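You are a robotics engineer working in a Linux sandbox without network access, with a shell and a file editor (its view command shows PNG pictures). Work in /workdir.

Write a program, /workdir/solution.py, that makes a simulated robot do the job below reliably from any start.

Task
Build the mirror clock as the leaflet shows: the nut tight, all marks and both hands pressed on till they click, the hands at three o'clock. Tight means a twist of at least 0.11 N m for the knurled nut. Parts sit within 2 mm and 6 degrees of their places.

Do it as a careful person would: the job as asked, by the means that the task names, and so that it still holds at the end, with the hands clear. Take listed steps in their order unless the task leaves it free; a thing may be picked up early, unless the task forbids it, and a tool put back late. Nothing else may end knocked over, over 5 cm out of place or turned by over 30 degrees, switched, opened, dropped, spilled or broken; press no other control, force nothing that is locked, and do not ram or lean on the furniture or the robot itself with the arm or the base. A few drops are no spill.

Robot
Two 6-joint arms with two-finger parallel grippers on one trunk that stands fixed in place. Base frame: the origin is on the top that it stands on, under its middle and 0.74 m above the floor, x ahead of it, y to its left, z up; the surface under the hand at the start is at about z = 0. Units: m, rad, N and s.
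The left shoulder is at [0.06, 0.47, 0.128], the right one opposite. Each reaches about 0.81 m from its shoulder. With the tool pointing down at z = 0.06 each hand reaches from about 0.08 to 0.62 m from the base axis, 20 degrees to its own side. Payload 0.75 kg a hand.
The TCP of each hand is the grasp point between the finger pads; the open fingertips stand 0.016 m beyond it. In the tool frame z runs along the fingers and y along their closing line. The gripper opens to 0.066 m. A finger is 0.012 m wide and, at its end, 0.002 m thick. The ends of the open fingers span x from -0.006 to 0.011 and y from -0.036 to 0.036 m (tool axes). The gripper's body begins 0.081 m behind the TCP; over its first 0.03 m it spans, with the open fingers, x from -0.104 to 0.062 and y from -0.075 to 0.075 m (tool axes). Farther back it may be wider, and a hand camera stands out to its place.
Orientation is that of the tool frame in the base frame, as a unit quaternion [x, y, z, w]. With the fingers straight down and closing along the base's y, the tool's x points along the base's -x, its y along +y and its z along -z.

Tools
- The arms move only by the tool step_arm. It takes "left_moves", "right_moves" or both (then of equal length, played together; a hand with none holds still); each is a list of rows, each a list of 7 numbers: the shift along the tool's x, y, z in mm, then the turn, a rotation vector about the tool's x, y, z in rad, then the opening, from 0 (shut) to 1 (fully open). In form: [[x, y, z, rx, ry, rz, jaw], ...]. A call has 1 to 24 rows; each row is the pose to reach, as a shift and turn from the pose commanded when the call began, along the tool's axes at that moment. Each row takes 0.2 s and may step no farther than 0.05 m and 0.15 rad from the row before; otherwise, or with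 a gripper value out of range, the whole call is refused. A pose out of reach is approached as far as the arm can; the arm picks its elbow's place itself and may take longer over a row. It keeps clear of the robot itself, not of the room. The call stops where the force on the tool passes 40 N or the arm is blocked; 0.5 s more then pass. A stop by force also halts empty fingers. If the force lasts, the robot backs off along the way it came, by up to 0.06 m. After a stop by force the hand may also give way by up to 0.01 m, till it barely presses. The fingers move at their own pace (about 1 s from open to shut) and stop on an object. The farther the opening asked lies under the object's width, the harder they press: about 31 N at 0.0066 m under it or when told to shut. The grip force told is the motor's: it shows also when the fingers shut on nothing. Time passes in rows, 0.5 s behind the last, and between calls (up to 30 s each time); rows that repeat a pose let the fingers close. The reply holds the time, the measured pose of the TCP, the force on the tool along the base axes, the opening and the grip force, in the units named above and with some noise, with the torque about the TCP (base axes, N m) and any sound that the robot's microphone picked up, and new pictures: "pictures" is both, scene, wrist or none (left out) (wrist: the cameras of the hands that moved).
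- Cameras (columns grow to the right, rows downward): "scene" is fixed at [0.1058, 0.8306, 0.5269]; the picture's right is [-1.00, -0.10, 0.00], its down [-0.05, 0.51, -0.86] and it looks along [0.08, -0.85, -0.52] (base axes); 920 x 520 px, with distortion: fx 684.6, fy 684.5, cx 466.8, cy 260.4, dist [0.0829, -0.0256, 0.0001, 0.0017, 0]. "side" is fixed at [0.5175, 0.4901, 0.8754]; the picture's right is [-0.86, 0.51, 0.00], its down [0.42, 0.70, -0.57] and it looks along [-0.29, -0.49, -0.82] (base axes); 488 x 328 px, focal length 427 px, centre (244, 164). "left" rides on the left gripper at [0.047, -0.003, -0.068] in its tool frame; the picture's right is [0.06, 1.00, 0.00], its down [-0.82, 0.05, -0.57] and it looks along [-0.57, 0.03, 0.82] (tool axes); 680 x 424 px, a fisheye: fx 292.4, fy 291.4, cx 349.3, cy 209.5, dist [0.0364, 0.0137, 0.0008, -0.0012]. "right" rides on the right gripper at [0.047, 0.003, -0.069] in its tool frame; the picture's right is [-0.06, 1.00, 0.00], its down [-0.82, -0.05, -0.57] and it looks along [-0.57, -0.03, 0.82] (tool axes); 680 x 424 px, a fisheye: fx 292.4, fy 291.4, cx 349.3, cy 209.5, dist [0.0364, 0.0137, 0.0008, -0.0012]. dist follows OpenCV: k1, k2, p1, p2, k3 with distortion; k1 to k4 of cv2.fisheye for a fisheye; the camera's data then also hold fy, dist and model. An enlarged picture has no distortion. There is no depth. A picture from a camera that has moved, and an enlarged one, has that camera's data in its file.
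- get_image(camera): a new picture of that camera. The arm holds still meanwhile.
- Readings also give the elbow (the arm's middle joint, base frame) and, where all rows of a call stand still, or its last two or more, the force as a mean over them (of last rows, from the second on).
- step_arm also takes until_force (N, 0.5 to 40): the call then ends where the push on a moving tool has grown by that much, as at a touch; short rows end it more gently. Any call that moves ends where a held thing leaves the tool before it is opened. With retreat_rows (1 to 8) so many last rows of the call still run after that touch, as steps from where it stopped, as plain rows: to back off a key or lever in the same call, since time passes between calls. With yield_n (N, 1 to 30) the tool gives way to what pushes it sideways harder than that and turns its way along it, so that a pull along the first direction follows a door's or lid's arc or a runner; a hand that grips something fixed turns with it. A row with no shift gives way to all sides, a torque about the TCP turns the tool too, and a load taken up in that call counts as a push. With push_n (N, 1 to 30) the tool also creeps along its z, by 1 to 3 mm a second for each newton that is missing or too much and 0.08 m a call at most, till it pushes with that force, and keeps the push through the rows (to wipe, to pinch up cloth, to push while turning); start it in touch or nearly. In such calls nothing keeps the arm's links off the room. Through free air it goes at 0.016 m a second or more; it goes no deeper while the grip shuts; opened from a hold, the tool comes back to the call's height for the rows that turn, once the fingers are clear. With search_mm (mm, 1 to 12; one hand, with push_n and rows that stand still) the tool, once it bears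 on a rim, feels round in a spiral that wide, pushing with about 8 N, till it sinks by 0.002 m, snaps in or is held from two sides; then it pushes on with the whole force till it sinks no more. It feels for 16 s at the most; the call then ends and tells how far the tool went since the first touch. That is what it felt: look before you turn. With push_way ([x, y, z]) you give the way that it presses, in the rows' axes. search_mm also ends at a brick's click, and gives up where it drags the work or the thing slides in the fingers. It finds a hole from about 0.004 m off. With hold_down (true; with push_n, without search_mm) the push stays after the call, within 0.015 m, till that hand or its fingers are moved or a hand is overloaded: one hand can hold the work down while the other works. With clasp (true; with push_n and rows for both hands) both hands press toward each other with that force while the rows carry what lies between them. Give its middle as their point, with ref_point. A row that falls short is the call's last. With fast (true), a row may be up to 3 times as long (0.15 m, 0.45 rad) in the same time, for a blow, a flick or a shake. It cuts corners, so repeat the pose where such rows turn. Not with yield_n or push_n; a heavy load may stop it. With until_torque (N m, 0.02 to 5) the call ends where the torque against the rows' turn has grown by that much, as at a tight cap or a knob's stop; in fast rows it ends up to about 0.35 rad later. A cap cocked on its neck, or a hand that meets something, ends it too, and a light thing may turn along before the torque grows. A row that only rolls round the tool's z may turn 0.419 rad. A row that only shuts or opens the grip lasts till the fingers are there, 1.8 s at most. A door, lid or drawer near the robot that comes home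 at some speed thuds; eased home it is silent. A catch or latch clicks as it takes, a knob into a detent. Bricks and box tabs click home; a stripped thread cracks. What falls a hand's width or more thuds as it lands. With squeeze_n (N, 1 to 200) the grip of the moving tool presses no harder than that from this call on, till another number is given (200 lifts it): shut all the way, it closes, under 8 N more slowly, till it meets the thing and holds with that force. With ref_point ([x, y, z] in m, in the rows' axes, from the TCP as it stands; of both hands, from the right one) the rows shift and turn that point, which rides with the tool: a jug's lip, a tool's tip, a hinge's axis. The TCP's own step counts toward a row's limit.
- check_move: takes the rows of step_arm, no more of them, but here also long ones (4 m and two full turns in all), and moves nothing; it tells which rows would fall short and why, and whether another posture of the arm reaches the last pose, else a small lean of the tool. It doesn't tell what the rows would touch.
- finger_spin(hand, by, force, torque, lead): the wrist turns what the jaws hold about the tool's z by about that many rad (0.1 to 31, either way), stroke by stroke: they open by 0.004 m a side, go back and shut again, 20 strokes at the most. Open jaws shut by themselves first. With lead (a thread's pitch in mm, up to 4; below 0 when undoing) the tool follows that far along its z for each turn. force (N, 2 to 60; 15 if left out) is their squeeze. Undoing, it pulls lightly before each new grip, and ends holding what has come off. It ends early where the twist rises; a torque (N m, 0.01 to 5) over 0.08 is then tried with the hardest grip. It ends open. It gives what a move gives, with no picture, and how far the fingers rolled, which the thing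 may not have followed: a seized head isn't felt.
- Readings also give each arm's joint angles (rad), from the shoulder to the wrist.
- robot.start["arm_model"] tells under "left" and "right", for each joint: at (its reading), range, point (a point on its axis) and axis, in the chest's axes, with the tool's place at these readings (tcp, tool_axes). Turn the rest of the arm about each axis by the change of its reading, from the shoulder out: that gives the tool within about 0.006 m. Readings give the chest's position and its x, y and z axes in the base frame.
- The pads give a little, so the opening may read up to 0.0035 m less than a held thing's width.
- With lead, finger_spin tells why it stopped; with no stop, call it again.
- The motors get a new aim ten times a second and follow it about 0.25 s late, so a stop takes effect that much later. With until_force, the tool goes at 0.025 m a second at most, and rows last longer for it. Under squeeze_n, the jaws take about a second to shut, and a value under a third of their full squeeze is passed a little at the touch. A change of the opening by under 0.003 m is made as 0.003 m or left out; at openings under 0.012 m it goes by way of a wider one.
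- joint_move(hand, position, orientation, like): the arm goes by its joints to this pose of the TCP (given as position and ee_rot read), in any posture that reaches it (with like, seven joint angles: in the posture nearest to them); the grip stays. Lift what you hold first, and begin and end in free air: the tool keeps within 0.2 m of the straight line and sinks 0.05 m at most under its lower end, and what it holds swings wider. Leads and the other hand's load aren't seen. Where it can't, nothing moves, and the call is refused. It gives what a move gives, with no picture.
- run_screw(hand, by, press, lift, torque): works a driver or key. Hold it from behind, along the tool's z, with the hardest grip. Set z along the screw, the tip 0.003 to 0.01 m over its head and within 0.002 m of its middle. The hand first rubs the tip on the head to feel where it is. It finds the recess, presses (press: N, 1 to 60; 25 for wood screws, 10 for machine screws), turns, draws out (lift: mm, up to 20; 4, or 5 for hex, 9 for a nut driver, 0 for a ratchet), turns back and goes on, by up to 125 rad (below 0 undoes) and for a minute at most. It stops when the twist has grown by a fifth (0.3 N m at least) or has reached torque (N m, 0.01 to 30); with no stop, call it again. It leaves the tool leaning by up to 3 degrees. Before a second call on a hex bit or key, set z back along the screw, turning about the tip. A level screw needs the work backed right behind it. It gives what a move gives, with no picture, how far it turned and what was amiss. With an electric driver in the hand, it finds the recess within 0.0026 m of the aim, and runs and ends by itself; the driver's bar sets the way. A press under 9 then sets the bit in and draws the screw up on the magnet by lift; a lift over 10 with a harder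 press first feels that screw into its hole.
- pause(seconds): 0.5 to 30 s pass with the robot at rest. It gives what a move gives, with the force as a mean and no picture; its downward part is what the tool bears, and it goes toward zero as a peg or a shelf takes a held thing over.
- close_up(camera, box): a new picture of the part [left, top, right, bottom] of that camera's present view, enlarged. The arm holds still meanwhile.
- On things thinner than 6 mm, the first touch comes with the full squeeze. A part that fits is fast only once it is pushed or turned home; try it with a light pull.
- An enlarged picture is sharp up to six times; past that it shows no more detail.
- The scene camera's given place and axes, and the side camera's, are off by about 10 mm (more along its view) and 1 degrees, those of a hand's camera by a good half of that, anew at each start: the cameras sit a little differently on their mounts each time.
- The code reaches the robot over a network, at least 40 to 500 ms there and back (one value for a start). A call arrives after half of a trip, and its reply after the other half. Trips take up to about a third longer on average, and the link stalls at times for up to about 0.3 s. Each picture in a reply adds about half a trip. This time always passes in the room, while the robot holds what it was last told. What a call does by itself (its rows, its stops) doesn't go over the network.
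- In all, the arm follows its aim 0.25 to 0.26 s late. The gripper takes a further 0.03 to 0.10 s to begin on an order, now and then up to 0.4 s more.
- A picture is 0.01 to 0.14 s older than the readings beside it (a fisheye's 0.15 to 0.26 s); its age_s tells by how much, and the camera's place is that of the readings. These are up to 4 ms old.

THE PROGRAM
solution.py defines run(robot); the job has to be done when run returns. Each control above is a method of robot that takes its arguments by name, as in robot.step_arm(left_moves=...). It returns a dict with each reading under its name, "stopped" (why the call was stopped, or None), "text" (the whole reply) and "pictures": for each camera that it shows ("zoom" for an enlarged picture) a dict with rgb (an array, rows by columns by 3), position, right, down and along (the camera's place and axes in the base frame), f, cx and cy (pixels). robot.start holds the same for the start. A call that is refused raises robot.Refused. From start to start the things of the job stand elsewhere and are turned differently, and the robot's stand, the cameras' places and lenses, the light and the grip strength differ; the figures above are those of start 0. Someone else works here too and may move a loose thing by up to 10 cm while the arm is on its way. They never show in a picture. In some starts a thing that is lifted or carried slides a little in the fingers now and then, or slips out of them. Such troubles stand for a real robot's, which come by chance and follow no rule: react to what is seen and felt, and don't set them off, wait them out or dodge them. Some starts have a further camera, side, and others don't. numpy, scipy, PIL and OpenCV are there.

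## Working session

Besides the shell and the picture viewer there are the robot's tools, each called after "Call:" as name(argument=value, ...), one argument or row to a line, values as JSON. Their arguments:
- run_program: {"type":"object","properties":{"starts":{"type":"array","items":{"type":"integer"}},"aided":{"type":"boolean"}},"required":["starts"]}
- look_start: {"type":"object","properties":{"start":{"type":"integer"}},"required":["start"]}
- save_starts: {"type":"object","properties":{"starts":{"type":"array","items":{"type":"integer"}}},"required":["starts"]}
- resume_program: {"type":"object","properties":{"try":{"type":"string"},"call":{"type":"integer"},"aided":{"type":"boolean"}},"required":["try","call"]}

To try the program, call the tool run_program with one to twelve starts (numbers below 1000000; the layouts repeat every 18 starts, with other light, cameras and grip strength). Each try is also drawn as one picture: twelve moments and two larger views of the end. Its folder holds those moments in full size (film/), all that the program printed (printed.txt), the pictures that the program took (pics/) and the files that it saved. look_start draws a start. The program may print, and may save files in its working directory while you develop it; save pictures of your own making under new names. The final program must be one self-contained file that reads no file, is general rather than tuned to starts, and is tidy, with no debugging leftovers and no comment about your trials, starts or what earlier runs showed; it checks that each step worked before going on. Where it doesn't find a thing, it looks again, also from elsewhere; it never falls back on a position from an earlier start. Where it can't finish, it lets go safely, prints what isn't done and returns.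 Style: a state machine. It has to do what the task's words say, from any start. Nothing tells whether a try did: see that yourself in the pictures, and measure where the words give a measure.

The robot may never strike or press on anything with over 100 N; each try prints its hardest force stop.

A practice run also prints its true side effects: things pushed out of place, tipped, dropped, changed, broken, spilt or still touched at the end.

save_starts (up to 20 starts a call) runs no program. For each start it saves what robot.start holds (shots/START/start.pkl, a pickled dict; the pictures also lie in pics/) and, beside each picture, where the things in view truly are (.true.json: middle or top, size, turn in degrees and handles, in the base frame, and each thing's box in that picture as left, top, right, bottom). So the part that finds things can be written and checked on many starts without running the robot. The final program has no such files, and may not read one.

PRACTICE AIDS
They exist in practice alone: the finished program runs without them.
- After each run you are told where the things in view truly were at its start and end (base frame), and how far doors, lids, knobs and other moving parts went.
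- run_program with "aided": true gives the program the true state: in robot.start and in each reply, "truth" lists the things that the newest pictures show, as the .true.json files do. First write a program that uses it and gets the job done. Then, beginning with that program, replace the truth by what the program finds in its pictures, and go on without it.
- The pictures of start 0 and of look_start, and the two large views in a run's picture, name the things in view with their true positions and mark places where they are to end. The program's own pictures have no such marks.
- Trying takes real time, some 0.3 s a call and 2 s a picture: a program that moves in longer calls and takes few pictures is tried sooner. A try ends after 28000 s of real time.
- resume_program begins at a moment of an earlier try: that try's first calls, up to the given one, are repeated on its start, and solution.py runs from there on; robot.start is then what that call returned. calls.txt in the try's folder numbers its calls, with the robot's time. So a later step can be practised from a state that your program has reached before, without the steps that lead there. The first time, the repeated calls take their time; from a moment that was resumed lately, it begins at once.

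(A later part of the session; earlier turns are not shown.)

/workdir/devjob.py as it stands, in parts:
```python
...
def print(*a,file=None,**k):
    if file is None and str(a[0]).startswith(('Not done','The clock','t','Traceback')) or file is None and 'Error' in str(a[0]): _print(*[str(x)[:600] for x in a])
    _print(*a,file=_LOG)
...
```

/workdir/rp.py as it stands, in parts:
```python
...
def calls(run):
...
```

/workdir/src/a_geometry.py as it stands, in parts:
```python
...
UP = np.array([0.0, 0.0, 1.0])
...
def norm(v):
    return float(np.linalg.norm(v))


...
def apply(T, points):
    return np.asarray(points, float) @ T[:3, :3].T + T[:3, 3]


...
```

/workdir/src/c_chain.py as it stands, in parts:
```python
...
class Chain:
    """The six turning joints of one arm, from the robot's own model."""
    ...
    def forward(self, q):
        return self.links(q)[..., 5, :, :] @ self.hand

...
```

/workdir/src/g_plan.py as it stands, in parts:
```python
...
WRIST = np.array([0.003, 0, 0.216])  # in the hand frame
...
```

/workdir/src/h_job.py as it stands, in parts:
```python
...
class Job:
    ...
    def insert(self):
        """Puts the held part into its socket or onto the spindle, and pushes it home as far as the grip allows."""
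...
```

```bash
cd /workdir && cat src/b_dial.py src/d_calibration.py; cat devjob.py devrobot.py bx.sh ed.py rp.py
```

```text
# ---------------------------------------------------------------- the dial
# Dial frame: origin in the middle of its face, x toward 12 o'clock, z up.

DIAL_RADIUS = 0.120
DIAL_Z = 0.036
SOCKET_RING = 0.097
DOTS = np.r_[ring(0.0362, 0, 36), ring(0.1142, 0, 90, np.radians(2))]
LEAVES = ([(np.radians(15 + 30 * k), 0.0846, 0.1106, 0.0038) for k in range(12)]
          + [(np.radians(30 * k), 0.0443, 0.0784, 0.0060) for k in range(12) if k % 3])
LOTUS_AT = 0.049
FACE_STEP = 0.0004
FACE_SIZE = 681


def socket_pose(hour):
    return pose(rot_z(-hour * np.pi / 6)) @ pose(p=[SOCKET_RING, 0, 0])


def face_pixels(points):
    return np.asarray(points)[..., :2] / FACE_STEP + (FACE_SIZE - 1) / 2


def face_points(pixels):
    xy = (np.asarray(pixels, float) - (FACE_SIZE - 1) / 2) * FACE_STEP
    return np.concatenate([xy, np.zeros(xy.shape[:-1] + (1,))], -1)


def draw_leaves():
    """Small pictures of the printed leaves, each with a mask of its surroundings and its corner on the face."""
    patches = []
    for angle, inner, outer, width in LEAVES:
        t = np.linspace(0, 1, 17)
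        half = width * np.interp(t, [0, 0.04, 0.4, 0.5, 0.6, 0.96, 1], [0, 0.2, 0.95, 1, 0.95, 0.2, 0])
        along = inner + t * (outer - inner)
        outline = np.r_[np.c_[along, half, 0 * t], np.c_[along, -half, 0 * t][::-1]] @ rot_z(angle).T
        pixels = face_pixels(outline)
        low, high = np.floor(pixels.min(0)).astype(int) - 5, np.ceil(pixels.max(0)).astype(int) + 6
        patch = np.zeros((high - low)[::-1], np.uint8)
        cv2.fillPoly(patch, [np.round((pixels - low) * 16).astype(np.int32)], 255, cv2.LINE_AA, 4)
        mask = cv2.distanceTransform(np.uint8(patch == 0), cv2.DIST_L2, 3) < 5.5
        patches.append((cv2.GaussianBlur(patch.astype(np.float32), (0, 0), 1.5), np.uint8(mask), low))
    return patches


LEAF_PATCHES = draw_leaves()
FACE_GRID = face_points(np.stack(np.meshgrid(np.arange(0, FACE_SIZE, 8), np.arange(0, FACE_SIZE, 8)), -1))


def blueness(rgb):
    c = rgb.astype(np.float32)
    return (c[..., 2] - c[..., 0]) / (c[..., 2] + c[..., 0] + 12)


def flatten_face(picture, dial):
    """The face as seen from straight above, for a dial at that pose in the camera's frame."""
    coarse = picture.project(apply(dial, FACE_GRID)).astype(np.float32)
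    steps = np.arange(FACE_SIZE, dtype=np.float32) / 8
    maps = cv2.remap(coarse, *np.meshgrid(steps, steps), cv2.INTER_LINEAR, borderMode=cv2.BORDER_REPLICATE)
    return cv2.remap(picture.rgb, maps, None, cv2.INTER_LINEAR), maps


def best_match(image, patch, corner, reach, mask=None):
    """Where the patch fits best, as a shift from `corner`, and how well."""
    low = np.maximum(np.asarray(corner) - reach, 0)
    high = np.minimum(np.asarray(corner) + patch.shape[::-1] + reach, FACE_SIZE)
    score = cv2.matchTemplate(image[low[1]:high[1], low[0]:high[0]], patch, cv2.TM_CCOEFF_NORMED, mask=mask)
    score[~(np.abs(score) <= 1)] = 0
    y, x = np.unravel_index(np.argmax(score), score.shape)
    if not (0 < x < score.shape[1] - 1 and 0 < y < score.shape[0] - 1):
        return np.zeros(2), 0.0
    fine = [0.5 * (a - c) / min(a - 2 * score[y, x] + c, -1e-6)
            for a, c in ((score[y, x - 1], score[y, x + 1]), (score[y - 1, x], score[y + 1, x]))]
    return low + [x, y] + np.array(fine) - corner, float(score[y, x])


def match_leaves(picture, dial, reach):
    face, _ = flatten_face(picture, dial)
    blue = np.log(face[..., 2].astype(np.float32) + 12)
    tint = cv2.blur(blueness(face), (9, 9))
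    model, seen = [], []
    for patch, mask, corner in LEAF_PATCHES:
        shift, score = best_match(blue, patch, corner, int(reach / FACE_STEP), mask)
        middle = corner + (np.array(patch.shape[::-1]) - 1) / 2
        x, y = np.round(middle + shift).astype(int)
        if score > 0.72 and tint[y, x] > 0.03:
            model.append(middle)
            seen.append(middle + shift)
    if not model:
        return np.zeros((0, 3)), np.zeros((0, 2))
    return face_points(model), picture.project(apply(dial, face_points(seen)))


def match_dots(picture, dial, reach):
    face, maps = flatten_face(picture, dial)
    red = cv2.GaussianBlur(face[..., 0].astype(np.float32), (0, 0), 0.7)
    tint = blueness(face)
    x, y = np.meshgrid(np.arange(-5, 6), np.arange(-5, 6))
    patch = np.exp(-(x * x + y * y) / (2 * 2.5 ** 2)).astype(np.float32)
    rim = np.hypot(x, y) > 4.5
    here = picture.project(apply(dial, DOTS))
    size = [np.linalg.norm(picture.project(apply(dial, DOTS + d)) - here, axis=1)
            for d in (0.001 * unit(DOTS), 0.001 * unit(np.cross(DOTS, UP)))]
    model, seen = [], []
    for k in np.nonzero(picture.inside(here, 4) & (np.minimum(*size) > 0.75))[0]:
        corner = np.round(face_pixels(DOTS[k])).astype(int) - 5
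        shift, score = best_match(red, patch, corner, int(reach / FACE_STEP) + 1)
        u, v = np.round(corner + shift).astype(int)
        if score > 0.72 and np.median(tint[v:v + 11, u:u + 11][rim]) > 0.04:
            model.append(DOTS[k])
            seen.append(sample(maps, (corner + 5 + shift)[None])[0])
    return np.array(model).reshape(-1, 3), np.array(seen).reshape(-1, 2)


def solve_pose(picture, start, prior, model, seen, noise):
    """The pose that puts the model's points on the pixels seen, held lightly to `prior`."""
    x, miss, spread = fit(lambda x: (picture.project(apply(start @ twist(x * SMALL), model)) - seen).ravel() / noise,
                          lambda x: untwist(inv(prior) @ start @ twist(x * SMALL)) / np.repeat([0.01, 0.04], 3),
                          np.zeros(6))
    return start @ twist(x * SMALL), noise * np.linalg.norm(miss.reshape(-1, 2), axis=1), spread * np.outer(SMALL, SMALL)


def fit_dial(picture, guess):
    """The dial's pose in the camera's frame and its covariance, or None. The dots place it; the leaves tell which is which."""
    noise = 0.25 * np.sqrt(picture.f[0] / 300)
    for reaches in ((0.005,), (0.014, 0.005), ()):
        dial = guess
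        for reach in reaches:
            model, seen = match_leaves(picture, dial, reach)
            if len(model):
                dial = solve_pose(picture, dial, guess, model, seen, 6 * noise)[0]
        for reach in (0.0028, 0.0016, 0.001):
            model, seen = match_dots(picture, dial, reach)
            if len(model) < 10:
                break
            dial, miss, spread = solve_pose(picture, dial, guess, model, seen, noise)
        else:
            good = miss < 2 * noise
            if good.sum() >= 12 and good.mean() > 0.75:
                outer = (np.linalg.norm(model[good], axis=1) > SOCKET_RING).sum()
                if len(match_leaves(picture, dial, 0.002)[0]) >= (1 if 4 <= outer <= good.sum() - 4 else 2):
                    return dial, spread
    return None


def dial_stencil(step, scale, yaw):
    """Plus where the dial's face is blue, minus in its sockets and round it."""
    x, y = np.meshgrid(*[np.arange(-55, 56) * step / scale] * 2)
    radius, angle = np.hypot(x, y), wrap(np.arctan2(y, x) - yaw, np.pi / 6)
    socket = np.hypot(radius * np.cos(angle) - SOCKET_RING, radius * np.sin(angle)) < 0.0115
    return np.select([socket, radius < DIAL_RADIUS, radius < DIAL_RADIUS + 0.02], [-3.0, 1.0, -1.0]).astype(np.float32)


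def spot_dial(picture, camera):
    """A rough pose of the dial in the base frame, from its blue face, its sockets and its pink flower; or None."""
    step = 0.003
    xs, ys = np.arange(-0.05, 0.65, step), np.arange(-0.45, 0.45, step)
    grid = np.stack(np.broadcast_arrays(xs[None, :], ys[:, None], DIAL_Z), -1)
    pixels = picture.project(apply(inv(camera), grid))
    top = cv2.remap(picture.rgb, pixels.astype(np.float32), None, cv2.INTER_LINEAR)
    known = picture.inside(pixels, 2) & (top.max(-1) > 20)
    blue = (blueness(top) > 0.15) & known
    vote = blue.astype(np.float32) - 0.7 * (known & ~blue & (top[..., 0] > 1.15 * top[..., 2]))
    best = 0.2, None
    for scale in (0.88, 0.94, 1.0, 1.06, 1.12):
        for yaw in np.radians(np.arange(-15, 15, 3)):
            stencil = dial_stencil(step, scale, yaw)
            score = cv2.filter2D(vote, -1, stencil / (stencil > 0).sum(), borderType=cv2.BORDER_CONSTANT)
            if score.max() > best[0]:
                best = score.max(), (grid[np.unravel_index(np.argmax(score), score.shape)], scale, yaw)
    if best[1] is None:
        return None
    middle, scale, yaw = best[1]
    middle = camera[:3, 3] + (middle - camera[:3, 3]) / scale
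    flower = np.concatenate([ring(r, 0, 8) for r in (0.002, 0.005, 0.008)]) + [LOTUS_AT, 0, 0]
    dials = [pose(rot_z(yaw + k * np.pi / 6), middle) for k in range(12)]
    pixels = picture.project(np.array([apply(inv(camera) @ dial, flower) for dial in dials]))
    c = sample(picture.rgb.astype(np.float32), pixels)
    pink = np.minimum(c[..., 0] - c[..., 1], 2 * (c[..., 2] - c[..., 1]) + 10) / (c[..., 0] + 20)
    pink = (np.maximum(pink - 0.08, 0) * picture.inside(pixels)).mean(1)
    return dials[pink.argmax()] if pink.max() > max(0.012, 2 * np.sort(pink)[-2]) else None


# ---------------------------------------------------------------- calibration

def finger_edges(width):
    """Points on the fingers' outlines in the hand frame, the outline's direction there, and a way into the finger."""
    points, along, inward = [], [], []
    for side in (-1, 1):
        y = side * (width / 2 + 0.0005)
        for first, last, count, into in (
                ([-0.0046, y, 0], [0.0042, y, 0], 6, [0, side, 0]),
                ([0.0057, y, 0.003], [0.0103, y, 0.030], 12, [0, side, 0]),
                ([-0.0065, y + side * 0.0015, 0.004], [-0.0105, y + side * 0.0081, 0.022], 12, [1, 0, 0])):
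            points.append(np.linspace(first, last, count))
            along.append(np.tile(unit(np.subtract(last, first)), (count, 1)))
            inward.append(np.tile(into, (count, 1)))
    return np.concatenate(points), np.concatenate(along), np.concatenate(inward)


def outline_pixels(picture, frame, points, along, inward):
    """Pixels of outline points and the outward normals there, for a frame given in the camera's."""
    pixels = picture.project(apply(frame, points))
    normals = unit(picture.project(apply(frame, points + 1e-4 * along)) - pixels)[:, ::-1] * [1, -1]
    into = picture.project(apply(frame, points + 1e-3 * inward)) - pixels
    return pixels, -normals * np.sign((normals * into).sum(1))[:, None]


def fit_mount(picture, nominal, width):
    """The camera's true pose in the hand frame, from the dark fingers in its picture, and its covariance; or None."""
    light = cv2.GaussianBlur(np.log(picture.rgb.max(2).astype(np.float32) + 10), (0, 0), 0.8)
    points, along, inward = finger_edges(width)
    _, normals = outline_pixels(picture, inv(nominal), points, along, inward)
    shifts = lattice(np.arange(-18, 19), np.arange(-18, 19), np.arange(-40, 41, 2.5))
    pixels = picture.project(apply(inv(nominal), points) - 0.001 * shifts[:, None])
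    contrast = np.clip(sample(light, pixels + 3 * normals) - sample(light, pixels - 3 * normals), -1, 0.7).mean(1)
    x = np.r_[shifts[contrast.argmax()], 0, 0, 0]
    across = np.arange(-6, 6.01, 0.25)
    for _ in range(5):
        pixels, normals = outline_pixels(picture, inv(nominal @ twist(x * SMALL)), points, along, inward)
        profile = np.exp(0.7 * sample(light, pixels[:, None] + across[:, None] * normals[:, None]))
        seen = pixels + across[np.gradient(profile, axis=1).argmax(1), None] * normals
        clear = profile[:, -1] > 1.35 * profile[:, 0]

        def misses(x):
            return ((picture.project(apply(inv(nominal @ twist(x * SMALL)), points)) - seen) * normals).sum(1)[clear] / 0.4
        x, miss, spread = fit(misses, lambda x: x / [4, 4, 10, 0.7, 0.7, 0.7], x, 2)
    if (np.abs(miss) < 2).sum() < 38:
        return None
    return nominal @ twist(x * SMALL), (2 * spread + np.diag(np.repeat([0.3, 0.1], 3) ** 2)) * np.outer(SMALL, SMALL)


class Calibration:
    """Finds the dial's place, the joints' zero errors and the cameras' mounts from all views of the dial."""

    ERRORS = np.r_[[0.02] * 3, [0.05] * 3, 0.015]  # usual size of the zero errors and of the shoulder's sag per metre

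    def __init__(self, arms):
        self.arms = arms
        self.views = {arm: [] for arm in arms}
        self.x = np.zeros(4 + 13 * len(arms))
        self.rough = self.dial = None

    def begin(self, rough):
        self.rough = self.dial = rough

    def unpack(self, x):
        dial = self.rough @ pose(rot_z(0.01 * x[3]), 0.001 * x[:3])
        own = x[4:].reshape(-1, 13)
        return dial, [(y[:7] * self.ERRORS, arm.seen_mount @ twist(y[7:] * SMALL)) for arm, y in zip(self.arms, own)]

    def misses(self, x):
        dial, own = self.unpack(x)
        result = []
        for arm, (errors, mount) in zip(self.arms, own):
            if self.views[arm]:
                q, read, seen, weight = map(np.array, zip(*self.views[arm]))
                camera = arm.correction(q, errors) @ read @ inv(arm.nominal_mount) @ mount
                off = inv(dial) @ camera @ seen
                result.append(np.einsum('kij,kj->ki', weight, np.c_[off[:, :3, 3], rotvec(off[:, :3, :3])]).ravel())
        return np.concatenate(result)

    def leash(self, x):
        result = [x[:4] / [100, 100, 0.5, 30]]
        for arm, y in zip(self.arms, x[4:].reshape(-1, 13)):
            result += [y[:7], np.linalg.solve(np.linalg.cholesky(arm.mount_spread), y[7:] * SMALL)]
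        return np.concatenate(result)

    def add(self, arm, picture, seen, spread):
        """Takes in a view of the dial: its pose in the camera's frame, with its covariance."""
        lever = np.eye(6)
        lever[:3, 3:] = np.cross(np.eye(3), inv(seen)[:3, 3])
        spread = 2 * spread + lever @ np.diag(np.repeat([0.0004, 0.0015], 3) ** 2) @ lever.T
        self.views[arm].append((arm.q, picture.read, seen, np.linalg.inv(np.linalg.cholesky(spread))))
        self.x = fit(self.misses, self.leash, self.x, 6)[0]
        self.dial, own = self.unpack(self.x)
        for arm, (errors, mount) in zip(self.arms, own):
            arm.errors, arm.mount = errors, mount

    def agrees(self):
        """Whether all views fit one dial that stood still."""
        return np.abs(self.misses(self.x)).max() < 12

# ---- tracing (not part of the final program)
import functools as _ft, os as _os
_T0=_tm.time()
def _P(T):
    if T is None: return None
    return f"{mm(T[:3,3]).tolist()} t{np.degrees(tilt_of(T)):.1f} y{np.degrees(yaw_of(T)):.1f}"
def _wrap(owner,name,after=None,before=None):
    f=getattr(owner,name) if owner else globals()[name]
    @_ft.wraps(f)
    def g(*a,**k):
        if before: say(before(*a,**k))
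        try: r=f(*a,**k)
        except Exception as e:
            if before and name in _STATES: say('!!',name,repr(e)[:200])
            raise
        if after: say(after(r,*a,**k))
        return r
    if owner: setattr(owner,name,g)
    else: globals()[name]=g
_STATES='calibrate survey choose look pick carry set_down insert press screw check recover find_dial give_up finish'.split()
for _n in _STATES: _wrap(Job,_n,before=(lambda n:lambda s:f"== {n} {s.arm.side[0]} {s.seat.name if s.seat else ''} t{s.robot.t:.0f} call{s.robot.n} w{_tm.time()-_T0:.0f}"+(f" at {mm(s.thing.place).tolist()}" if n=='look' else ''))(_n))
_wrap(Job,'glance',after=lambda r,s:'glance '+' '.join(f"{b.colour[0]}{len(b.kinds())}{np.round(b.place[:2]*1000).astype(int).tolist()}" for b in r).replace(', ',',')+f' things {len(s.things)}')
_wrap(Job,'see_dial',after=lambda r,s:f'dial {_P(s.dial)}')
_wrap(Job,'measure',after=lambda r,s,kind,g,l:f'measure {kind.name} s{r[1]:.2f} {_P(r[0])} guess-off {mm(untwist(inv(g[0])@r[0])).tolist()}')
_wrap(Job,'inspect',after=lambda r,s:f'held {_P(s.held)}')
_wrap(Job,'measure_seated',after=lambda r,s,h:f'seated {_P(r)}')
_wrap(Calibration,'agrees',after=lambda r,s:f'cal max {np.abs(s.misses(s.x)).max():.1f} views {[len(v) for v in s.views.values()]} dial {_P(s.dial)} '+' '.join(str(mm(a.errors).tolist()) for a in s.arms))
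_wrap(None,'recognise',after=lambda r,*a:f'recognise {r[0].name if r[0] else None} s{r[2]:.2f} {_P(r[1])}')
_wrap(None,'plan_grasp',after=lambda r,arm,rel,kind,part,*a:'  no grasp' if r[0] is None else f'  grasp {arm.side[0]} c{r[2]:.1f} {_P(r[0])} head{arm.chain.heading(r[0]):.2f} w{r[1]} held {_P(inv(r[0])@part)}')
_wrap(None,'plan_seating',after=lambda r,*a:f'seating {_P(r)}')
_wrap(None,'plan_spot',after=lambda r,arm,rel,kind,held,*a:f'spot {_P(r)} part {_P(r@held)}')
_wrap(Arm,'bear',after=lambda r,s,g,f,**k:f'   bear {f} off {mm(-s.miss(g)).tolist()}')
_wrap(Arm,'settle',after=lambda r,s,g,*a:f'   settled off {mm(-s.miss(g)).tolist()}')
_wrap(Arm,'roll',after=lambda r,s,*a,**k:f"   roll q5 {s.q[5]} torque {s.robot.last[s.side+'_torque']}")
_run0=run
_print=print
def print(*a,file=None,**k):
    if file is None and str(a[0]).startswith(('Not done','The clock','t','Traceback')) or file is None and 'Error' in str(a[0]): _print(*[str(x)[:600] for x in a])
    _print(*a,file=_LOG)
def _main(robot):
    job=Job(robot)
    if ONLY: job.todo=[s for s in job.todo if ONLY(s)]
    job.run(); print(f't{robot.t:.0f} calls {robot.n} pics {robot.npic}')
run=guarded(_main)


# ---- development wrapper (not part of the final program)
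import pickle as _pk, time as _tm, traceback as _tb
np.set_printoptions(precision=4,suppress=True,linewidth=200)
_LOG=open('log.txt','w',buffering=1)
_W0=_tm.time()
def say(*a):
    print(*[np.round(x,4) if isinstance(x,(np.ndarray,float)) else x for x in a],file=_LOG)
LIMIT=1700
def mm(x): return np.round(np.asarray(x)*1000,1)
class Recorder:
    def __init__(s,robot):
        s._r=robot; s.start=robot.start; s.Refused=robot.Refused; s._f=open('calls.pkl','wb'); s.n=0; s.npic=0; s.truth=robot.start.get('truth'); s.t=0
        _pk.dump(('start',{},s._strip(robot.start)),s._f)
    def _strip(s,r):
        r=dict(r); r['pictures']={k:{a:b for a,b in v.items() if a!='rgb'} for k,v in r.get('pictures',{}).items()}
        return r
    def __getattr__(s,name):
        def call(**kw):
            s.n+=1
            if s.t>LIMIT: raise RuntimeError('dev time limit')
            r=getattr(s._r,name)(**kw)
            s.last=r; s.npic+=len(r.get('pictures',{}))
            if r.get('truth'): s.truth=r['truth']
            _pk.dump((name,kw,s._strip(r)),s._f); s._f.flush()
            side=kw.get('hand') or ('left' if 'left_moves' in kw else 'right' if 'right_moves' in kw else None)
            if side and 'time_s' in r:
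                s.t=r['time_s']
                extra=[l for l in r['text'].split('\n') if l and not l.startswith(('left_','right_','chest','time_s')) and 'joints allow' not in l and not l.startswith(('stops so far','stopped'))]
                opts={k:v for k,v in kw.items() if not k.endswith('_moves') and k not in('hand','pictures','position','orientation')}
                say(f"  [{s.n} {name[:5]} {side[0]} t{r['time_s']:.0f} w{_tm.time()-_W0:.0f} n{len(kw.get(side+'_moves',[]))}"+(f" pic{s.npic}" if r.get('pictures') else '')+']',opts or '',mm(r[side+'_position']),'F',r[side+'_ft_force'],'w',r[side+'_width'],r[side+'_gripper_force'],(r['stopped'] or '')[:70],extra or '')
            elif r.get('pictures'): say(f"  [{s.n} {name} pic{s.npic}]")
            return r
        return call
def guarded(f):
    def run(robot):
        try: f(Recorder(robot))
        except Exception: say(_tb.format_exc()); print(_tb.format_exc()[-600:])
    return run
#!/bin/bash
# experiment build: library + dev wrapper + given files
cd /workdir; cat src/[a-y]_*.py devrobot.py "$@" > solution.py; python3 -m py_compile solution.py
def sub(f,a,b):
    s=open(f).read(); assert s.count(a)==1,(f,a,s.count(a)); open(f,'w').write(s.replace(a,b))
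A='src/e_arm.py'; G='src/g_plan.py'; H='src/h_job.py'; F='src/f_parts.py'; C='src/d_calibration.py'; B='src/b_dial.py'
"""replays a run with its own solution.py and dumps camera poses per picture: my/views_RUN.pkl"""
import sys,pickle,os,glob,time,cv2,numpy as np
def calls(run):
    out=[]; f=open(f'/workdir/runs/{run}/calls.pkl','rb')
    pics=sorted((x for x in glob.glob(f'/workdir/runs/{run}/pics/*.png') if not os.path.basename(x).startswith('000_')),key=lambda x:int(os.path.basename(x).split('_')[0]))
    k=0
    while True:
        try: c=pickle.load(f)
        except EOFError: break
        for n in c[2]['pictures']:
            if c[0]=='start': c[2]['pictures'][n]['file']=f'/workdir/runs/{run}/pics/000_{n}.png'
            else:
                if k<len(pics): c[2]['pictures'][n]['file']=pics[k]
                k+=1
        out.append(c)
    return out
def rgb(r):
    r=dict(r); r['pictures']={k:dict(d,rgb=cv2.imread(d['file'])[:,:,::-1]) for k,d in r['pictures'].items()}; return r
class Done(BaseException): pass
class Robot:
    class Refused(Exception): pass
    def __init__(s,run,upto=10**9): s.C=calls(run); s.start=rgb(s.C[0][2]); s.n=0; s.upto=upto; s.t=0
    def __getattr__(s,name):
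        def call(**kw):
            s.n+=1
            if s.n>=len(s.C) or s.n>s.upto: raise Done()
            assert s.C[s.n][0]==name,(s.n,name,s.C[s.n][0])
            s.last=s.C[s.n][2]
            return rgb(s.last)
        return call
def load(run):
    src=open(f'/workdir/runs/{run}/solution.py').read().split('# ---- development wrapper')[0]
    g={}; exec(compile(src,'sol','exec'),g); return g
def replay(run,upto=10**9,hook=None):
    g=load(run); r=Robot(run,upto); job=g['Job'](r); views=[]
    for name in('photo','zoom'):
        def mk(f,name):
            def w(a,*x):
                p=f(a,*x); d=list(r.last['pictures'].values())[0]
                views.append(dict(n=r.n,side=a.side,file=d['file'],cam=a.camera(p),hand=a.hand,width=a.width,dial=job.dial,zoom=name=='zoom',mount=a.mount,held=job.held,seat=job.seat.name if job.seat else None,done=[s.name for s in job.done],q={b.side:b.q for b in job.arms},hands={b.side:b.hand for b in job.arms}))
                return p
            return w
        setattr(g['Arm'],name,mk(getattr(g['Arm'],name),name))
    if hook: hook(g,job)
    try: job.run()
    except Done: pass
    return g,job,views
if __name__=='__main__':
    for run in sys.argv[1:]:
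        t=time.time(); g,job,v=replay(run); pickle.dump(v,open(f'/workdir/my/views_{run}.pkl','wb')); print(run,len(v),time.time()-t)
```

```bash
cd /workdir && cat tr.sh lg.sh; grep -n '^== ' runs/016_start24/log.txt | tail -32
```

```text
#!/bin/bash
# troubles of each run
for d in /workdir/runs/$1_*; do echo "$(basename $d): $(grep '^!!' $d/log.txt | sed -e "s/Trouble(.//; s/')$//; s/^!! //" | cut -c1-70 | sort | uniq -c | sort -rn | sed 's/  */ /g' | tr '\n' ';') down $(grep -c '^== set_down' $d/log.txt) surv $(grep -c '^== survey' $d/log.txt) short $(grep -c 'out of reach,' $d/log.txt) $(grep -h '^cal max' $d/log.txt | head -1| cut -c1-13)"; done
#!/bin/bash
# lg.sh RUN PATTERN NTH BEFORE AFTER : log excerpt
f=/workdir/runs/$1/log.txt; n=$(grep -n -- "$2" $f | sed -n "${3:-1}p" | cut -d: -f1)
sed -n "$((n-${4:-10})),$((n+${5:-5}))p" $f | sed -e 's/ w[0-9]* n/ n/; s/step_ //; s/, /,/g; s/  */ /g' | cut -c1-${6:-200}
822:== look l rosette t620 call565 w2096 at [366.8, 320.2, 14.0]
828:== pick l rosette t623 call569 w2105
839:== carry l rosette t633 call576 w2121
848:== insert l rosette t638 call580 w2139
865:== check l rosette t652 call593 w2177
872:== choose l rosette t654 call597 w2183
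876:== look r nut t661 call598 w2192 at [340.0, -326.9, 15.7]
882:== pick r nut t663 call602 w2202
891:== carry r nut t671 call607 w2217
900:== insert r nut t675 call611 w2235
916:== screw r nut t687 call621 w2281
1121:== check r nut t876 call753 w3011
1122:== choose r nut t876 call753 w3011
1127:== look l hour hand t886 call755 w3027 at [380.7, 140.2, 14.0]
1133:== pick l hour hand t889 call759 w3041
1148:== carry l hour hand t902 call769 w3065
1158:== insert l hour hand t908 call774 w3093
1180:== check l hour hand t923 call788 w3162
1187:== choose l hour hand t925 call792 w3172
1191:== look r minute hand t933 call793 w3185 at [416.2, -252.3, 14.0]
1197:== pick r minute hand t936 call797 w3197
1212:== carry r minute hand t948 call807 w3221
1222:== insert r minute hand t956 call812 w3255
1270:== check r minute hand t995 call840 w3477
1277:== pick r minute hand t1000 call844 w3491
1292:== carry r minute hand t1013 call854 w3514
1301:== insert r minute hand t1014 call858 w3522
1349:== check r minute hand t1054 call886 w3707
1356:== press r minute hand t1057 call890 w3719
1375:== check r minute hand t1074 call901 w3784
1383:== choose r minute hand t1077 call905 w3797
1384:== finish r minute hand t1077 call905 w3797
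```

```bash
cd /workdir && sed -n '1158,1384p' runs/016_start24/log.txt | sed -e 's/ w[0-9]* n/ n/; s/step_ //; s/, /,/g; s/  */ /g' | cut -c1-170
```

```text
== insert l hour hand t908 call774 w3093
 [775 l t910 n2] [306.5 -53.1 103.8] F [4.3,-7.8,3.3] w 0.0154 32.5 
 [776 l t911 n2] [307.1 -51.9 102. ] F [6.4,-13.1,3.5] w 0.0154 33.2 
 settled off [0.1,0.0,-1.0,-14.1,2.1,-0.3]
 [777 l t912 n2] [306.5 -51.3 95.7] F [6.6,-11.0,2.5] w 0.0154 33.6 
 [778 l t913 n2] [307.5 -51.9 91. ] F [-7.9,17.4,-3.1] w 0.0154 33.0 
 [779 l t914 n2] [307.4 -52. 84.7] F [2.1,-2.9,4.6] w 0.0154 32.9 
 [781 get_image pic125]
dial [310.3,-56.0,36.5] t0.1 y0.4
 [782 close_up pic126]
measure hour hand s0.80 [310.3,-54.1,60.9] t0.8 y-89.4 guess-off [-0.9,-0.1,1.1,-10.3,1.5,-0.4]
held [-2.3,0.5,-3.9] t12.0 y-0.8
 [783 l t917 n5] [307.6 -52.5 83.5] F [5.2,-10.4,9.1] w 0.0154 33.2 
 bear 2 off [0.8,0.8,2.7,2.8,4.3,2.6]
 [784 l t918 n3] [307.5 -52.3 83. ] F [4.7,-9.3,12.8] w 0.0154 32.7 
 bear 6 off [0.9,1.0,2.3,5.4,-4.5,0.3]
 [785 l t920 n3] [306.8 -52.1 82.2] F [-0.9,-0.5,12.2] w 0.0154 33.4 ['heard: snap']
 bear 9 off [0.2,1.2,1.5,8.3,-7.4,-0.9]
 [786 l t921 n3] [306.6 -51.3 82.4] F [-0.2,2.3,-2.4] w 0.0154 33.0 
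 bear 0 off [-0.2,0.9,0.2,4.3,1.1,-2.7]
 [787 l t922 n1] [306.9 -51.6 82.4] F [-5.8,9.7,-3.1] w 0.0284 0.0 
 [788 l t923 n3] [306.4 -55. 95.6] F [2.3,-4.9,-0.5] w 0.0284 0.1 
== check l hour hand t923 call788 w3162
 [789 l t925 n6] [298.9 -33.1 126.3] F [5.8,-10.6,-0.5] w 0.0659 0.0 
 [791 get_image pic127]
dial [310.5,-55.7,36.4] t0.1 y0.1
 [792 close_up pic128]
measure hour hand s0.72 [310.6,-55.4,57.7] t0.4 y-89.8 guess-off [-0.3,0.1,0.3,-6.2,2.9,0.8]
seated [-0.3,0.1,0.3] t0.4 y0.0
== choose l hour hand t925 call792 w3172
 no grasp
 grasp r c3.6 [380.2,-252.3,11.0] t0.0 y0.0 head-0.60 w0.0165 held [0.0,0.0,-3.5] t0.0 y0.0
 [793 l t933 n23] [309. 462.5 188.2] F [5.0,-2.2,1.1] w 0.0659 0.0 
== look r minute hand t933 call793 w3185 at [416.2,-252.3,14.0]
 [794 r t936 n13] [ 406.4 -263.9 77.6] F [0.4,0.1,3.1] w 0.0659 0.1 
 [796 get_image pic129]
glance y1[416,-252] things 4
 [797 close_up pic130]
recognise minute hand s0.87 [444.2,-233.1,10.9] t0.3 y-144.1
== pick r minute hand t936 call797 w3197
 grasp r c65.4 [444.9,-232.6,14.8] t17.2 y35.9 head0.07 w0.0165 held [-1.9,0.0,-3.6] t17.4 y-180.0
 [798 r t940 n5] [ 417.3 -249.1 69.3] F [5.9,5.2,-1.0] w 0.0659 0.1 
 [800 get_image pic131]
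 [801 close_up pic132]
measure minute hand s0.97 [443.6,-233.7,11.3] t0.7 y-144.1 guess-off [0.9,0.1,0.5,-2.3,-8.0,-0.4]
 grasp r c64.7 [444.3,-233.2,15.3] t17.2 y35.9 head0.07 w0.0165 held [-2.0,0.0,-3.5] t17.9 y-180.0
 [802 r t942 n4] [ 433.1 -239.9 43.7] F [-3.3,-2.9,2.1] w 0.03 0.1 
 [803 r t943 n2] [ 434.3 -239.1 37.1] F [5.9,3.3,-0.1] w 0.03 0.1 
 [804 r t944 n2] [ 434. -238.2 37.1] F [-7.7,-4.4,1.0] w 0.03 0.1 
 settled off [-1.2,0.3,-0.5,-0.5,-1.9,4.6]
 [805 r t945 n2] [ 439.2 -236.2 28.1] F [-7.3,-3.6,1.1] w 0.03 0.1 
 settled off [1.6,0.2,1.0,4.1,-2.3,-2.0]
 [806 r t946 n1] [ 440.7 -235.5 28.2] F [-6.0,-3.7,1.6] w 0.0154 32.8 
 [807 r t948 n3] [ 440.2 -236.6 50.7] F [0.5,0.4,-5.8] w 0.0154 32.6 
== carry r minute hand t948 call807 w3221
seating [306.7,-55.7,73.0] t17.9 y-179.8
 [808 r t953 n24] [ 359.1 -112.5 100.5] F [-7.9,-8.4,-1.8] w 0.0154 33.4 
 [809 r t956 n11] [306.9 -62.2 104.4] F [-7.6,-10.9,-2.2] w 0.0154 32.6 
 [811 get_image pic133]
dial [311.0,-56.7,36.3] t0.4 y0.3
 [812 close_up pic134]
measure minute hand s0.82 [308.7,-55.9,85.1] t1.9 y0.4 guess-off [-2.1,0.1,-2.6,16.5,31.0,15.7]
held [-4.0,-0.1,-6.8] t16.1 y-179.0
seating [308.9,-56.4,75.4] t15.9 y179.2
== insert r minute hand t956 call812 w3255
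 [813 r t958 n2] [309.7 -61.2 97.5] F [0.4,-1.3,2.4] w 0.0154 32.8 
 settled off [0.9,0.3,-0.3,5.1,-2.1,0.1]
 [814 r t959 n2] [309.1 -62.3 92.3] F [5.0,6.5,4.2] w 0.0154 32.6 
 [815 r t960 n3] [309.1 -62.4 92.3] F [-4.5,-7.2,6.9] w 0.0154 33.4 
 bear 3 off [0.3,-0.8,5.0,4.8,-0.3,-2.6]
 [816 r t962 n3] [309.2 -62.3 92.3] F [1.9,3.6,8.0] w 0.0154 32.9 
 bear 1 off [0.3,-0.8,5.0,0.8,1.8,-1.9]
 [817 r t964 n10] [309.3 -62.2 92.2] F [2.3,1.6,8.6] w 0.0154 33.3 
 [818 r t965 n3] [309.2 -62.3 92.1] F [2.7,3.4,9.4] w 0.0154 32.8 
 bear 3 off [0.4,-0.7,4.8,7.3,-2.4,1.0]
 [819 r t967 n3] [309.3 -62.2 92.2] F [4.0,4.3,10.8] w 0.0154 32.8 
 bear 1 off [0.5,-0.7,4.9,1.2,1.7,-0.0]
 [820 r t969 n10] [309.5 -62.3 92.1] F [2.9,3.1,9.7] w 0.0154 32.9 
 [821 r t970 n3] [309.5 -62.3 92. ] F [-2.7,-4.6,9.8] w 0.0154 33.4 
 bear 3 off [0.7,-0.8,4.7,3.4,-0.4,1.7]
 [822 r t972 n3] [309.5 -62.3 92.1] F [-0.4,-0.8,7.0] w 0.0154 33.2 
 bear 1 off [0.7,-0.8,4.8,1.0,-2.2,-0.0]
 [823 r t974 n10] [309.3 -62.6 92. ] F [-1.2,-0.5,6.1] w 0.0154 32.9 
 [824 r t975 n3] [309.3 -62.7 91.9] F [5.0,6.2,12.7] w 0.0154 32.6 
 bear 3 off [0.5,-1.2,4.6,3.3,-2.4,1.5]
 [825 r t977 n3] [309.3 -62.6 91.9] F [-1.5,-1.7,7.0] w 0.0154 33.1 
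 bear 1 off [0.5,-1.0,4.6,5.0,-2.4,-0.8]
 [826 r t979 n10] [309.6 -62.7 91.8] F [4.1,4.2,10.7] w 0.0154 32.9 
 [827 r t980 n3] [309.6 -62.7 91.8] F [2.3,1.6,10.6] w 0.0154 33.2 
 bear 3 off [0.7,-1.2,4.5,0.6,1.7,-3.9]
 [828 r t982 n3] [309.6 -62.7 91.8] F [2.0,1.6,8.8] w 0.0154 33.0 
 bear 1 off [0.8,-1.2,4.5,0.5,-0.2,-3.9]
 [829 r t984 n10] [309. -62.3 90.8] F [-4.6,-5.8,4.4] w 0.0154 32.5 
 [830 r t985 n3] [308.4 -62.3 86.4] F [0.3,-0.3,5.9] w 0.0154 32.8 
 bear 3 off [-0.5,-0.8,-0.9,-0.6,5.6,1.6]
 [832 get_image pic135]
dial [311.4,-56.7,36.3] t0.4 y0.2
 [833 close_up pic136]
measure minute hand s0.86 [310.6,-56.6,68.1] t6.2 y1.0 guess-off [-0.2,-0.2,1.3,20.5,106.9,11.8]
held [-3.4,0.1,-5.6] t10.1 y-178.1
 [834 r t988 n5] [306.6 -61.7 85.7] F [5.1,6.4,10.2] w 0.0154 32.5 
 bear 2 off [-1.0,-0.9,-0.7,1.1,9.5,3.3]
 [835 r t990 n3] [306.5 -61.7 85.5] F [0.8,-0.1,14.0] w 0.0154 32.7 
 bear 6 off [-1.0,-1.0,-0.9,0.8,-0.3,3.2]
 [836 r t991 n3] [306.5 -61.8 85.4] F [2.1,3.0,17.4] w 0.0154 33.0 
 bear 9 off [-1.0,-1.0,-1.0,2.7,-2.4,3.0]
 [837 r t992 n3] [306.6 -61.8 85.4] F [-2.6,-4.6,17.7] w 0.0154 33.4 
 bear 12 off [-0.9,-1.0,-1.0,0.6,1.7,1.3]
 [838 r t993 n3] [306.4 -61.6 85.6] F [1.2,1.4,3.0] w 0.0154 32.7 
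 bear 0 off [-0.2,0.2,0.2,-2.0,0.1,0.2]
 [839 r t994 n1] [306.6 -61.7 85.7] F [0.2,0.0,-0.6] w 0.0286 0.2 
 [840 r t995 n3] [306.8 -60.1 98.2] F [-2.4,-4.2,-4.0] w 0.0286 0.0 
== check r minute hand t995 call840 w3477
 [841 r t1000 n18] [307.3 -72. 135.1] F [-1.5,-3.7,-2.9] w 0.0659 0.1 
 [843 get_image pic137]
dial [310.2,-56.3,36.0] t0.0 y0.1
 [844 close_up pic138]
measure minute hand s0.72 [309.8,-56.1,69.2] t2.5 y7.5 guess-off [-0.4,0.2,1.7,7.2,42.7,128.3]
seated [-0.4,0.2,1.7] t2.5 y7.4
== pick r minute hand t1000 call844 w3491
 grasp r c6.9 [310.1,-56.1,72.7] t0.6 y7.5 head-0.90 w0.0165 held [-0.3,-0.0,-3.5] t2.4 y0.0
 [845 r t1005 n10] [300.8 -65.1 135.9] F [-2.6,-7.6,-1.8] w 0.0659 0.0 
 [847 get_image pic139]
 [848 close_up pic140]
measure minute hand s0.87 [309.6,-55.7,69.4] t4.1 y8.3 guess-off [-0.1,0.4,0.3,0.5,28.7,14.6]
 grasp r c6.9 [310.1,-55.7,72.9] t0.7 y8.3 head-0.88 w0.0165 held [-0.5,0.0,-3.5] t4.0 y-0.0
 [849 r t1008 n4] [310. -58.8 105.6] F [0.3,0.7,3.7] w 0.03 0.0 
 [850 r t1009 n2] [311.2 -60.3 96. ] F [1.9,4.1,1.8] w 0.03 0.1 
 settled off [-0.8,0.3,-0.6,8.3,-14.0,-7.7]
 [851 r t1010 n2] [310.1 -60.8 84.2] F [-0.9,1.7,3.6] w 0.03 0.0 
 [852 r t1011 n2] [312.3 -60.2 84.9] F [-2.8,-5.7,-3.1] w 0.03 0.2 
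 settled off [0.3,0.0,-0.8,-6.0,-7.6,9.8]
 [853 r t1012 n1] [313.5 -60.5 85.6] F [-1.6,-3.7,0.2] w 0.0154 33.0 
 [854 r t1013 n2] [313.2 -61.1 99.5] F [0.1,0.6,-5.1] w 0.0154 33.0 
== carry r minute hand t1013 call854 w3514
seating [311.9,-56.3,70.9] t4.1 y0.1
 [855 r t1014 n4] [315.1 -60.8 96.9] F [7.7,12.1,0.2] w 0.0154 32.7 
 [857 get_image pic141]
dial [310.5,-56.0,35.9] t0.3 y0.1
 [858 close_up pic142]
measure minute hand s0.88 [312.6,-56.0,78.5] t4.4 y0.3 guess-off [0.8,0.1,-1.0,10.0,-82.3,3.4]
held [-1.2,0.1,-4.4] t0.9 y0.2
seating [311.6,-56.2,71.8] t0.6 y-0.1
== insert r minute hand t1014 call858 w3522
 [859 r t1017 n2] [314. -61.5 94.3] F [-6.1,-9.8,-1.9] w 0.0154 33.6 
 settled off [0.2,-0.6,-0.8,0.7,-4.8,3.7]
 [860 r t1018 n2] [312.1 -60.5 90.8] F [4.9,10.3,4.8] w 0.0154 33.4 
 [861 r t1019 n3] [312.2 -60.6 90.8] F [-3.2,-6.0,6.2] w 0.0154 33.0 
 bear 3 off [-1.6,0.6,6.3,12.6,3.0,-3.1]
 [862 r t1020 n3] [312.2 -60.5 90.8] F [-5.6,-6.6,4.6] w 0.0154 33.0 
 bear 1 off [-1.6,0.6,6.3,6.6,5.1,-2.9]
 [863 r t1023 n10] [312.4 -60.8 90.8] F [1.3,1.8,8.6] w 0.0154 33.0 
 [864 r t1024 n3] [312.4 -60.8 90.9] F [-3.1,-4.7,5.6] w 0.0154 33.4 
 bear 3 off [-1.5,0.1,6.3,0.6,3.2,1.3]
 [865 r t1025 n3] [312.4 -60.8 90.9] F [-5.0,-6.2,3.5] w 0.0154 32.7 
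 bear 1 off [-1.5,0.1,6.3,0.6,3.2,1.3]
 [866 r t1028 n10] [312.4 -60.7 90.8] F [-2.4,-4.1,5.5] w 0.0154 33.1 
 [867 r t1029 n3] [312.5 -60.7 90.8] F [-3.1,-5.7,5.3] w 0.0154 33.0 
 bear 3 off [-1.4,0.2,6.3,-1.3,5.1,5.4]
 [868 r t1030 n3] [312.5 -60.6 90.8] F [-0.4,-2.2,8.0] w 0.0154 33.5 
 bear 1 off [-1.4,0.3,6.2,-3.3,5.2,5.6]
 [869 r t1033 n10] [312.9 -60.4 90.7] F [2.3,2.9,8.5] w 0.0154 33.0 
 [870 r t1034 n3] [312.9 -60.4 90.7] F [3.3,6.4,11.2] w 0.0154 32.4 
 bear 3 off [-1.0,0.6,6.2,4.7,5.0,5.3]
 [871 r t1035 n3] [312.9 -60.4 90.7] F [-0.5,-1.2,8.0] w 0.0154 33.7 
 bear 1 off [-1.0,0.6,6.2,4.7,5.0,3.3]
 [872 r t1038 n10] [312.8 -60.4 90.7] F [0.0,-0.5,6.3] w 0.0154 32.8 
 [873 r t1039 n3] [312.8 -60.4 90.7] F [3.6,5.9,11.8] w 0.0154 32.8 
 bear 3 off [-1.0,0.6,6.2,4.6,3.1,-0.8]
 [874 r t1040 n3] [312.8 -60.4 90.7] F [2.1,3.9,8.4] w 0.0154 33.3 
 bear 1 off [-1.0,0.6,6.2,4.6,3.1,-0.8]
 [875 r t1043 n10] [313.9 -61.9 89.6] F [1.3,1.9,4.1] w 0.0154 32.5 
 [876 r t1044 n3] [314. -61.9 85.2] F [-2.7,-3.1,1.7] w 0.0154 32.7 
 bear 3 off [0.1,-1.0,0.6,-3.3,6.9,-1.2]
 [878 get_image pic143]
dial [310.5,-56.1,36.2] t0.3 y0.1
 [879 close_up pic144]
measure minute hand s0.85 [310.1,-56.1,68.6] t0.6 y0.0 guess-off [-0.0,0.1,0.8,0.2,-13.4,-1.5]
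held [-1.2,0.2,-3.6] t1.6 y0.1
 [880 r t1047 n5] [313.9 -61.6 84.8] F [1.7,2.5,7.2] w 0.0154 33.3 
 bear 2 off [-0.0,-0.4,0.8,-1.8,-4.5,-2.3]
 [881 r t1048 n3] [313.9 -61.3 84.4] F [0.1,-0.5,11.7] w 0.0154 33.3 
 bear 6 off [-0.1,-0.1,0.5,0.2,-0.6,-4.4]
 [882 r t1050 n3] [314. -61.4 84.2] F [-3.6,-5.1,13.7] w 0.0154 33.0 
 bear 9 off [0.0,-0.0,0.3,4.2,1.3,-6.5]
 [883 r t1051 n3] [314. -61.5 84.2] F [-0.1,-0.5,16.4] w 0.0154 33.2 
 bear 12 off [0.0,-0.2,0.3,4.2,1.3,-6.6]
 [884 r t1052 n3] [313.8 -61.3 84.3] F [0.8,2.8,1.1] w 0.0154 33.3 
 bear 0 off [-0.2,0.2,0.1,0.0,0.0,0.1]
 [885 r t1053 n1] [313.8 -61.3 84.4] F [1.1,1.6,0.0] w 0.0286 0.1 
 [886 r t1054 n3] [313.7 -61.6 94.8] F [0.1,-0.2,-4.2] w 0.0286 0.1 
== check r minute hand t1054 call886 w3707
 [887 r t1057 n11] [308.5 -68.7 134.3] F [5.0,8.7,-0.9] w 0.0659 0.0 
 [889 get_image pic145]
dial [310.1,-56.0,35.7] t0.1 y0.1
 [890 close_up pic146]
measure minute hand s0.73 [309.6,-55.8,69.0] t2.2 y0.5 guess-off [-0.4,0.2,1.7,6.1,37.6,6.9]
seated [-0.4,0.2,1.7] t2.2 y0.4
== press r minute hand t1057 call890 w3719
 [891 r t1062 n11] [311.8 -59.9 110.4] F [0.4,-0.4,3.2] w 0.0659 0.1 
 [892 r t1064 n1] [311.8 -59.7 109.7] F [-0.7,-1.6,2.6] w 0.007 0.0 
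 [893 r t1065 n2] [309.4 -61.5 95.9] F [4.8,7.4,0.9] w 0.007 0.0 
 settled off [-1.0,-0.4,-2.0,14.1,-6.4,-3.9]
 [894 r t1066 n2] [310.7 -61.5 93.8] F [2.9,7.3,1.8] w 0.007 0.1 
 [895 r t1067 n3] [310.1 -62.1 92.8] F [-3.3,-5.9,5.6] w 0.007 0.1 
 bear 4 off [-0.5,-1.3,0.8,-1.7,1.7,2.5]
 [896 r t1068 n3] [310.4 -61.6 92.6] F [-0.1,-1.0,12.4] w 0.0073 1.0 
 bear 9 off [-0.2,-0.7,0.7,2.3,1.7,0.4]
 [897 r t1070 n3] [310.5 -61.6 92.4] F [-0.8,-2.2,19.1] w 0.0073 1.1 
 bear 14 off [-0.1,-0.8,0.5,2.3,1.7,0.3]
 [898 r t1071 n3] [310.6 -61.7 92.3] F [-0.7,-1.8,22.9] w 0.0076 1.9 
 bear 18 off [0.0,-0.8,0.4,2.3,3.6,-1.7]
 [899 r t1072 n3] [310.7 -61.8 91.6] F [0.7,-0.8,28.0] w 0.0076 2.3 ['heard: snap']
 bear 22 off [0.1,-0.9,-0.3,2.3,5.6,-1.7]
 [900 r t1073 n3] [310.2 -61.4 92.1] F [-4.7,-6.6,-1.8] w 0.007 0.1 
 bear 0 off [-0.4,-0.6,0.2,0.3,5.7,0.4]
 [901 r t1074 n2] [310.1 -61.6 99.7] F [0.1,-0.9,-4.9] w 0.007 0.1 
== check r minute hand t1074 call901 w3784
 [902 r t1077 n11] [307.1 -69.3 133.1] F [3.2,2.9,-0.8] w 0.0659 0.0 
 [904 get_image pic147]
dial [310.1,-55.7,35.9] t0.0 y0.1
 [905 close_up pic148]
measure minute hand s0.87 [309.8,-55.6,67.4] t0.2 y4.4 guess-off [-0.2,0.2,-0.0,2.9,2.9,75.3]
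seated [-0.2,0.2,-0.0] t0.2 y4.3
The minute hand stands 4.3 degrees off.
== choose r minute hand t1077 call905 w3797
== finish r minute hand t1077 call905 w3797
```

```bash
cd /workdir && grep -h -B3 -A3 'stretched' runs/016_start32/log.txt | sed -e 's/ w[0-9]* n/ n/; s/step_ //; s/, /,/g; s/  */ /g' | cut -c1-260 | head -30; cat > /tmp/el.py <<'E'
import sys; sys.path.insert(0,'/workdir')
import rp,numpy as np,glob
src=''.join(open(f).read() for f in sorted(glob.glob('/workdir/src/[a-y]_*.py'))); exec(src)
C=rp.calls('016_start32'); ch=Chain(C[0][2],'left'); print(ch.range, ch.at)
for e in (0.1,0.2,0.3,0.4,0.5,0.6):
    q=ch.at.copy(); q[2]=e; T=ch.forward(q); w=apply(T,WRIST)-ch.shoulder
    print(e, norm(w), norm(w+0.03*UP), w)
E
python3 /tmp/el.py
```

```text
== carry r minute hand t927 call737 w3104
seating [314.4,39.5,72.0] t12.0 y-179.2
 [738 r t932 n24] [415.4 -73.8 103.9] F [-12.0,-12.6,-1.5] w 0.0152 33.0 
 [739 r t934 n24] [393.4 -46.7 102.9] F [-5.5,-7.3,-0.2] w 0.0152 32.7 ['right hand out of reach,approached as far as the arm can: row 6 (row 6: the arm is stretched; short by 0.006 m and 0.052 rad)']
!! carry Trouble('the right arm was stopped (out of reach)')
minute hand,carry: the right arm was stopped (out of reach)
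== recover r minute hand t934 call739 w3127
 [740 r t935 n2] [391.8 -48.8 112.7] F [-1.8,-3.9,0.6] w 0.0152 32.8 ['right hand out of reach,approached as far as the arm can: row 2 (row 2: the arm is stretched; short by 0.011 m and 0.0 rad)']
 [741 joint r t936 n0] {'like': [0.937,1.059,0.0,0.227,-0.101,2.07,-0.387]} [391.6 -49.5 116.9] F [-1.8,-2.6,1.9] w 0.0152 33.3 
== carry r minute hand t936 call741 w3132
seating [314.4,39.5,72.0] t12.0 y-179.2
[[-3.05433  3.05433]
 [-1.81514  1.22173]
 [ 0.03491  3.10669]
 [-3.05433  3.05433]
 [-1.8326   2.19911]
 [-3.05433  3.05433]] [ 8.55040e-01 -1.39600e-02  1.29521e+00  7.00000e-04  1.88007e+00
  8.51900e-01]
0.1 0.6051735285627173 0.6349173418951806 [ 0.05302549 -0.06101318  0.59975052]
0.2 0.6058853595373983 0.6354053074667237 [ 0.07252624 -0.08343816  0.59571393]
0.3 0.6050829323986645 0.634310014483048 [ 0.09166514 -0.10544701  0.58873066]
0.4 0.6027682533541087 0.6316342261993839 [ 0.11025094 -0.12681984  0.57887047]
0.5 0.5989471095211744 0.6273846939674779 [ 0.12809795 -0.14734309  0.5662319 ]
0.6 0.5936290545079117 0.621572142130204 [ 0.14502785 -0.1668117   0.55094123]
```

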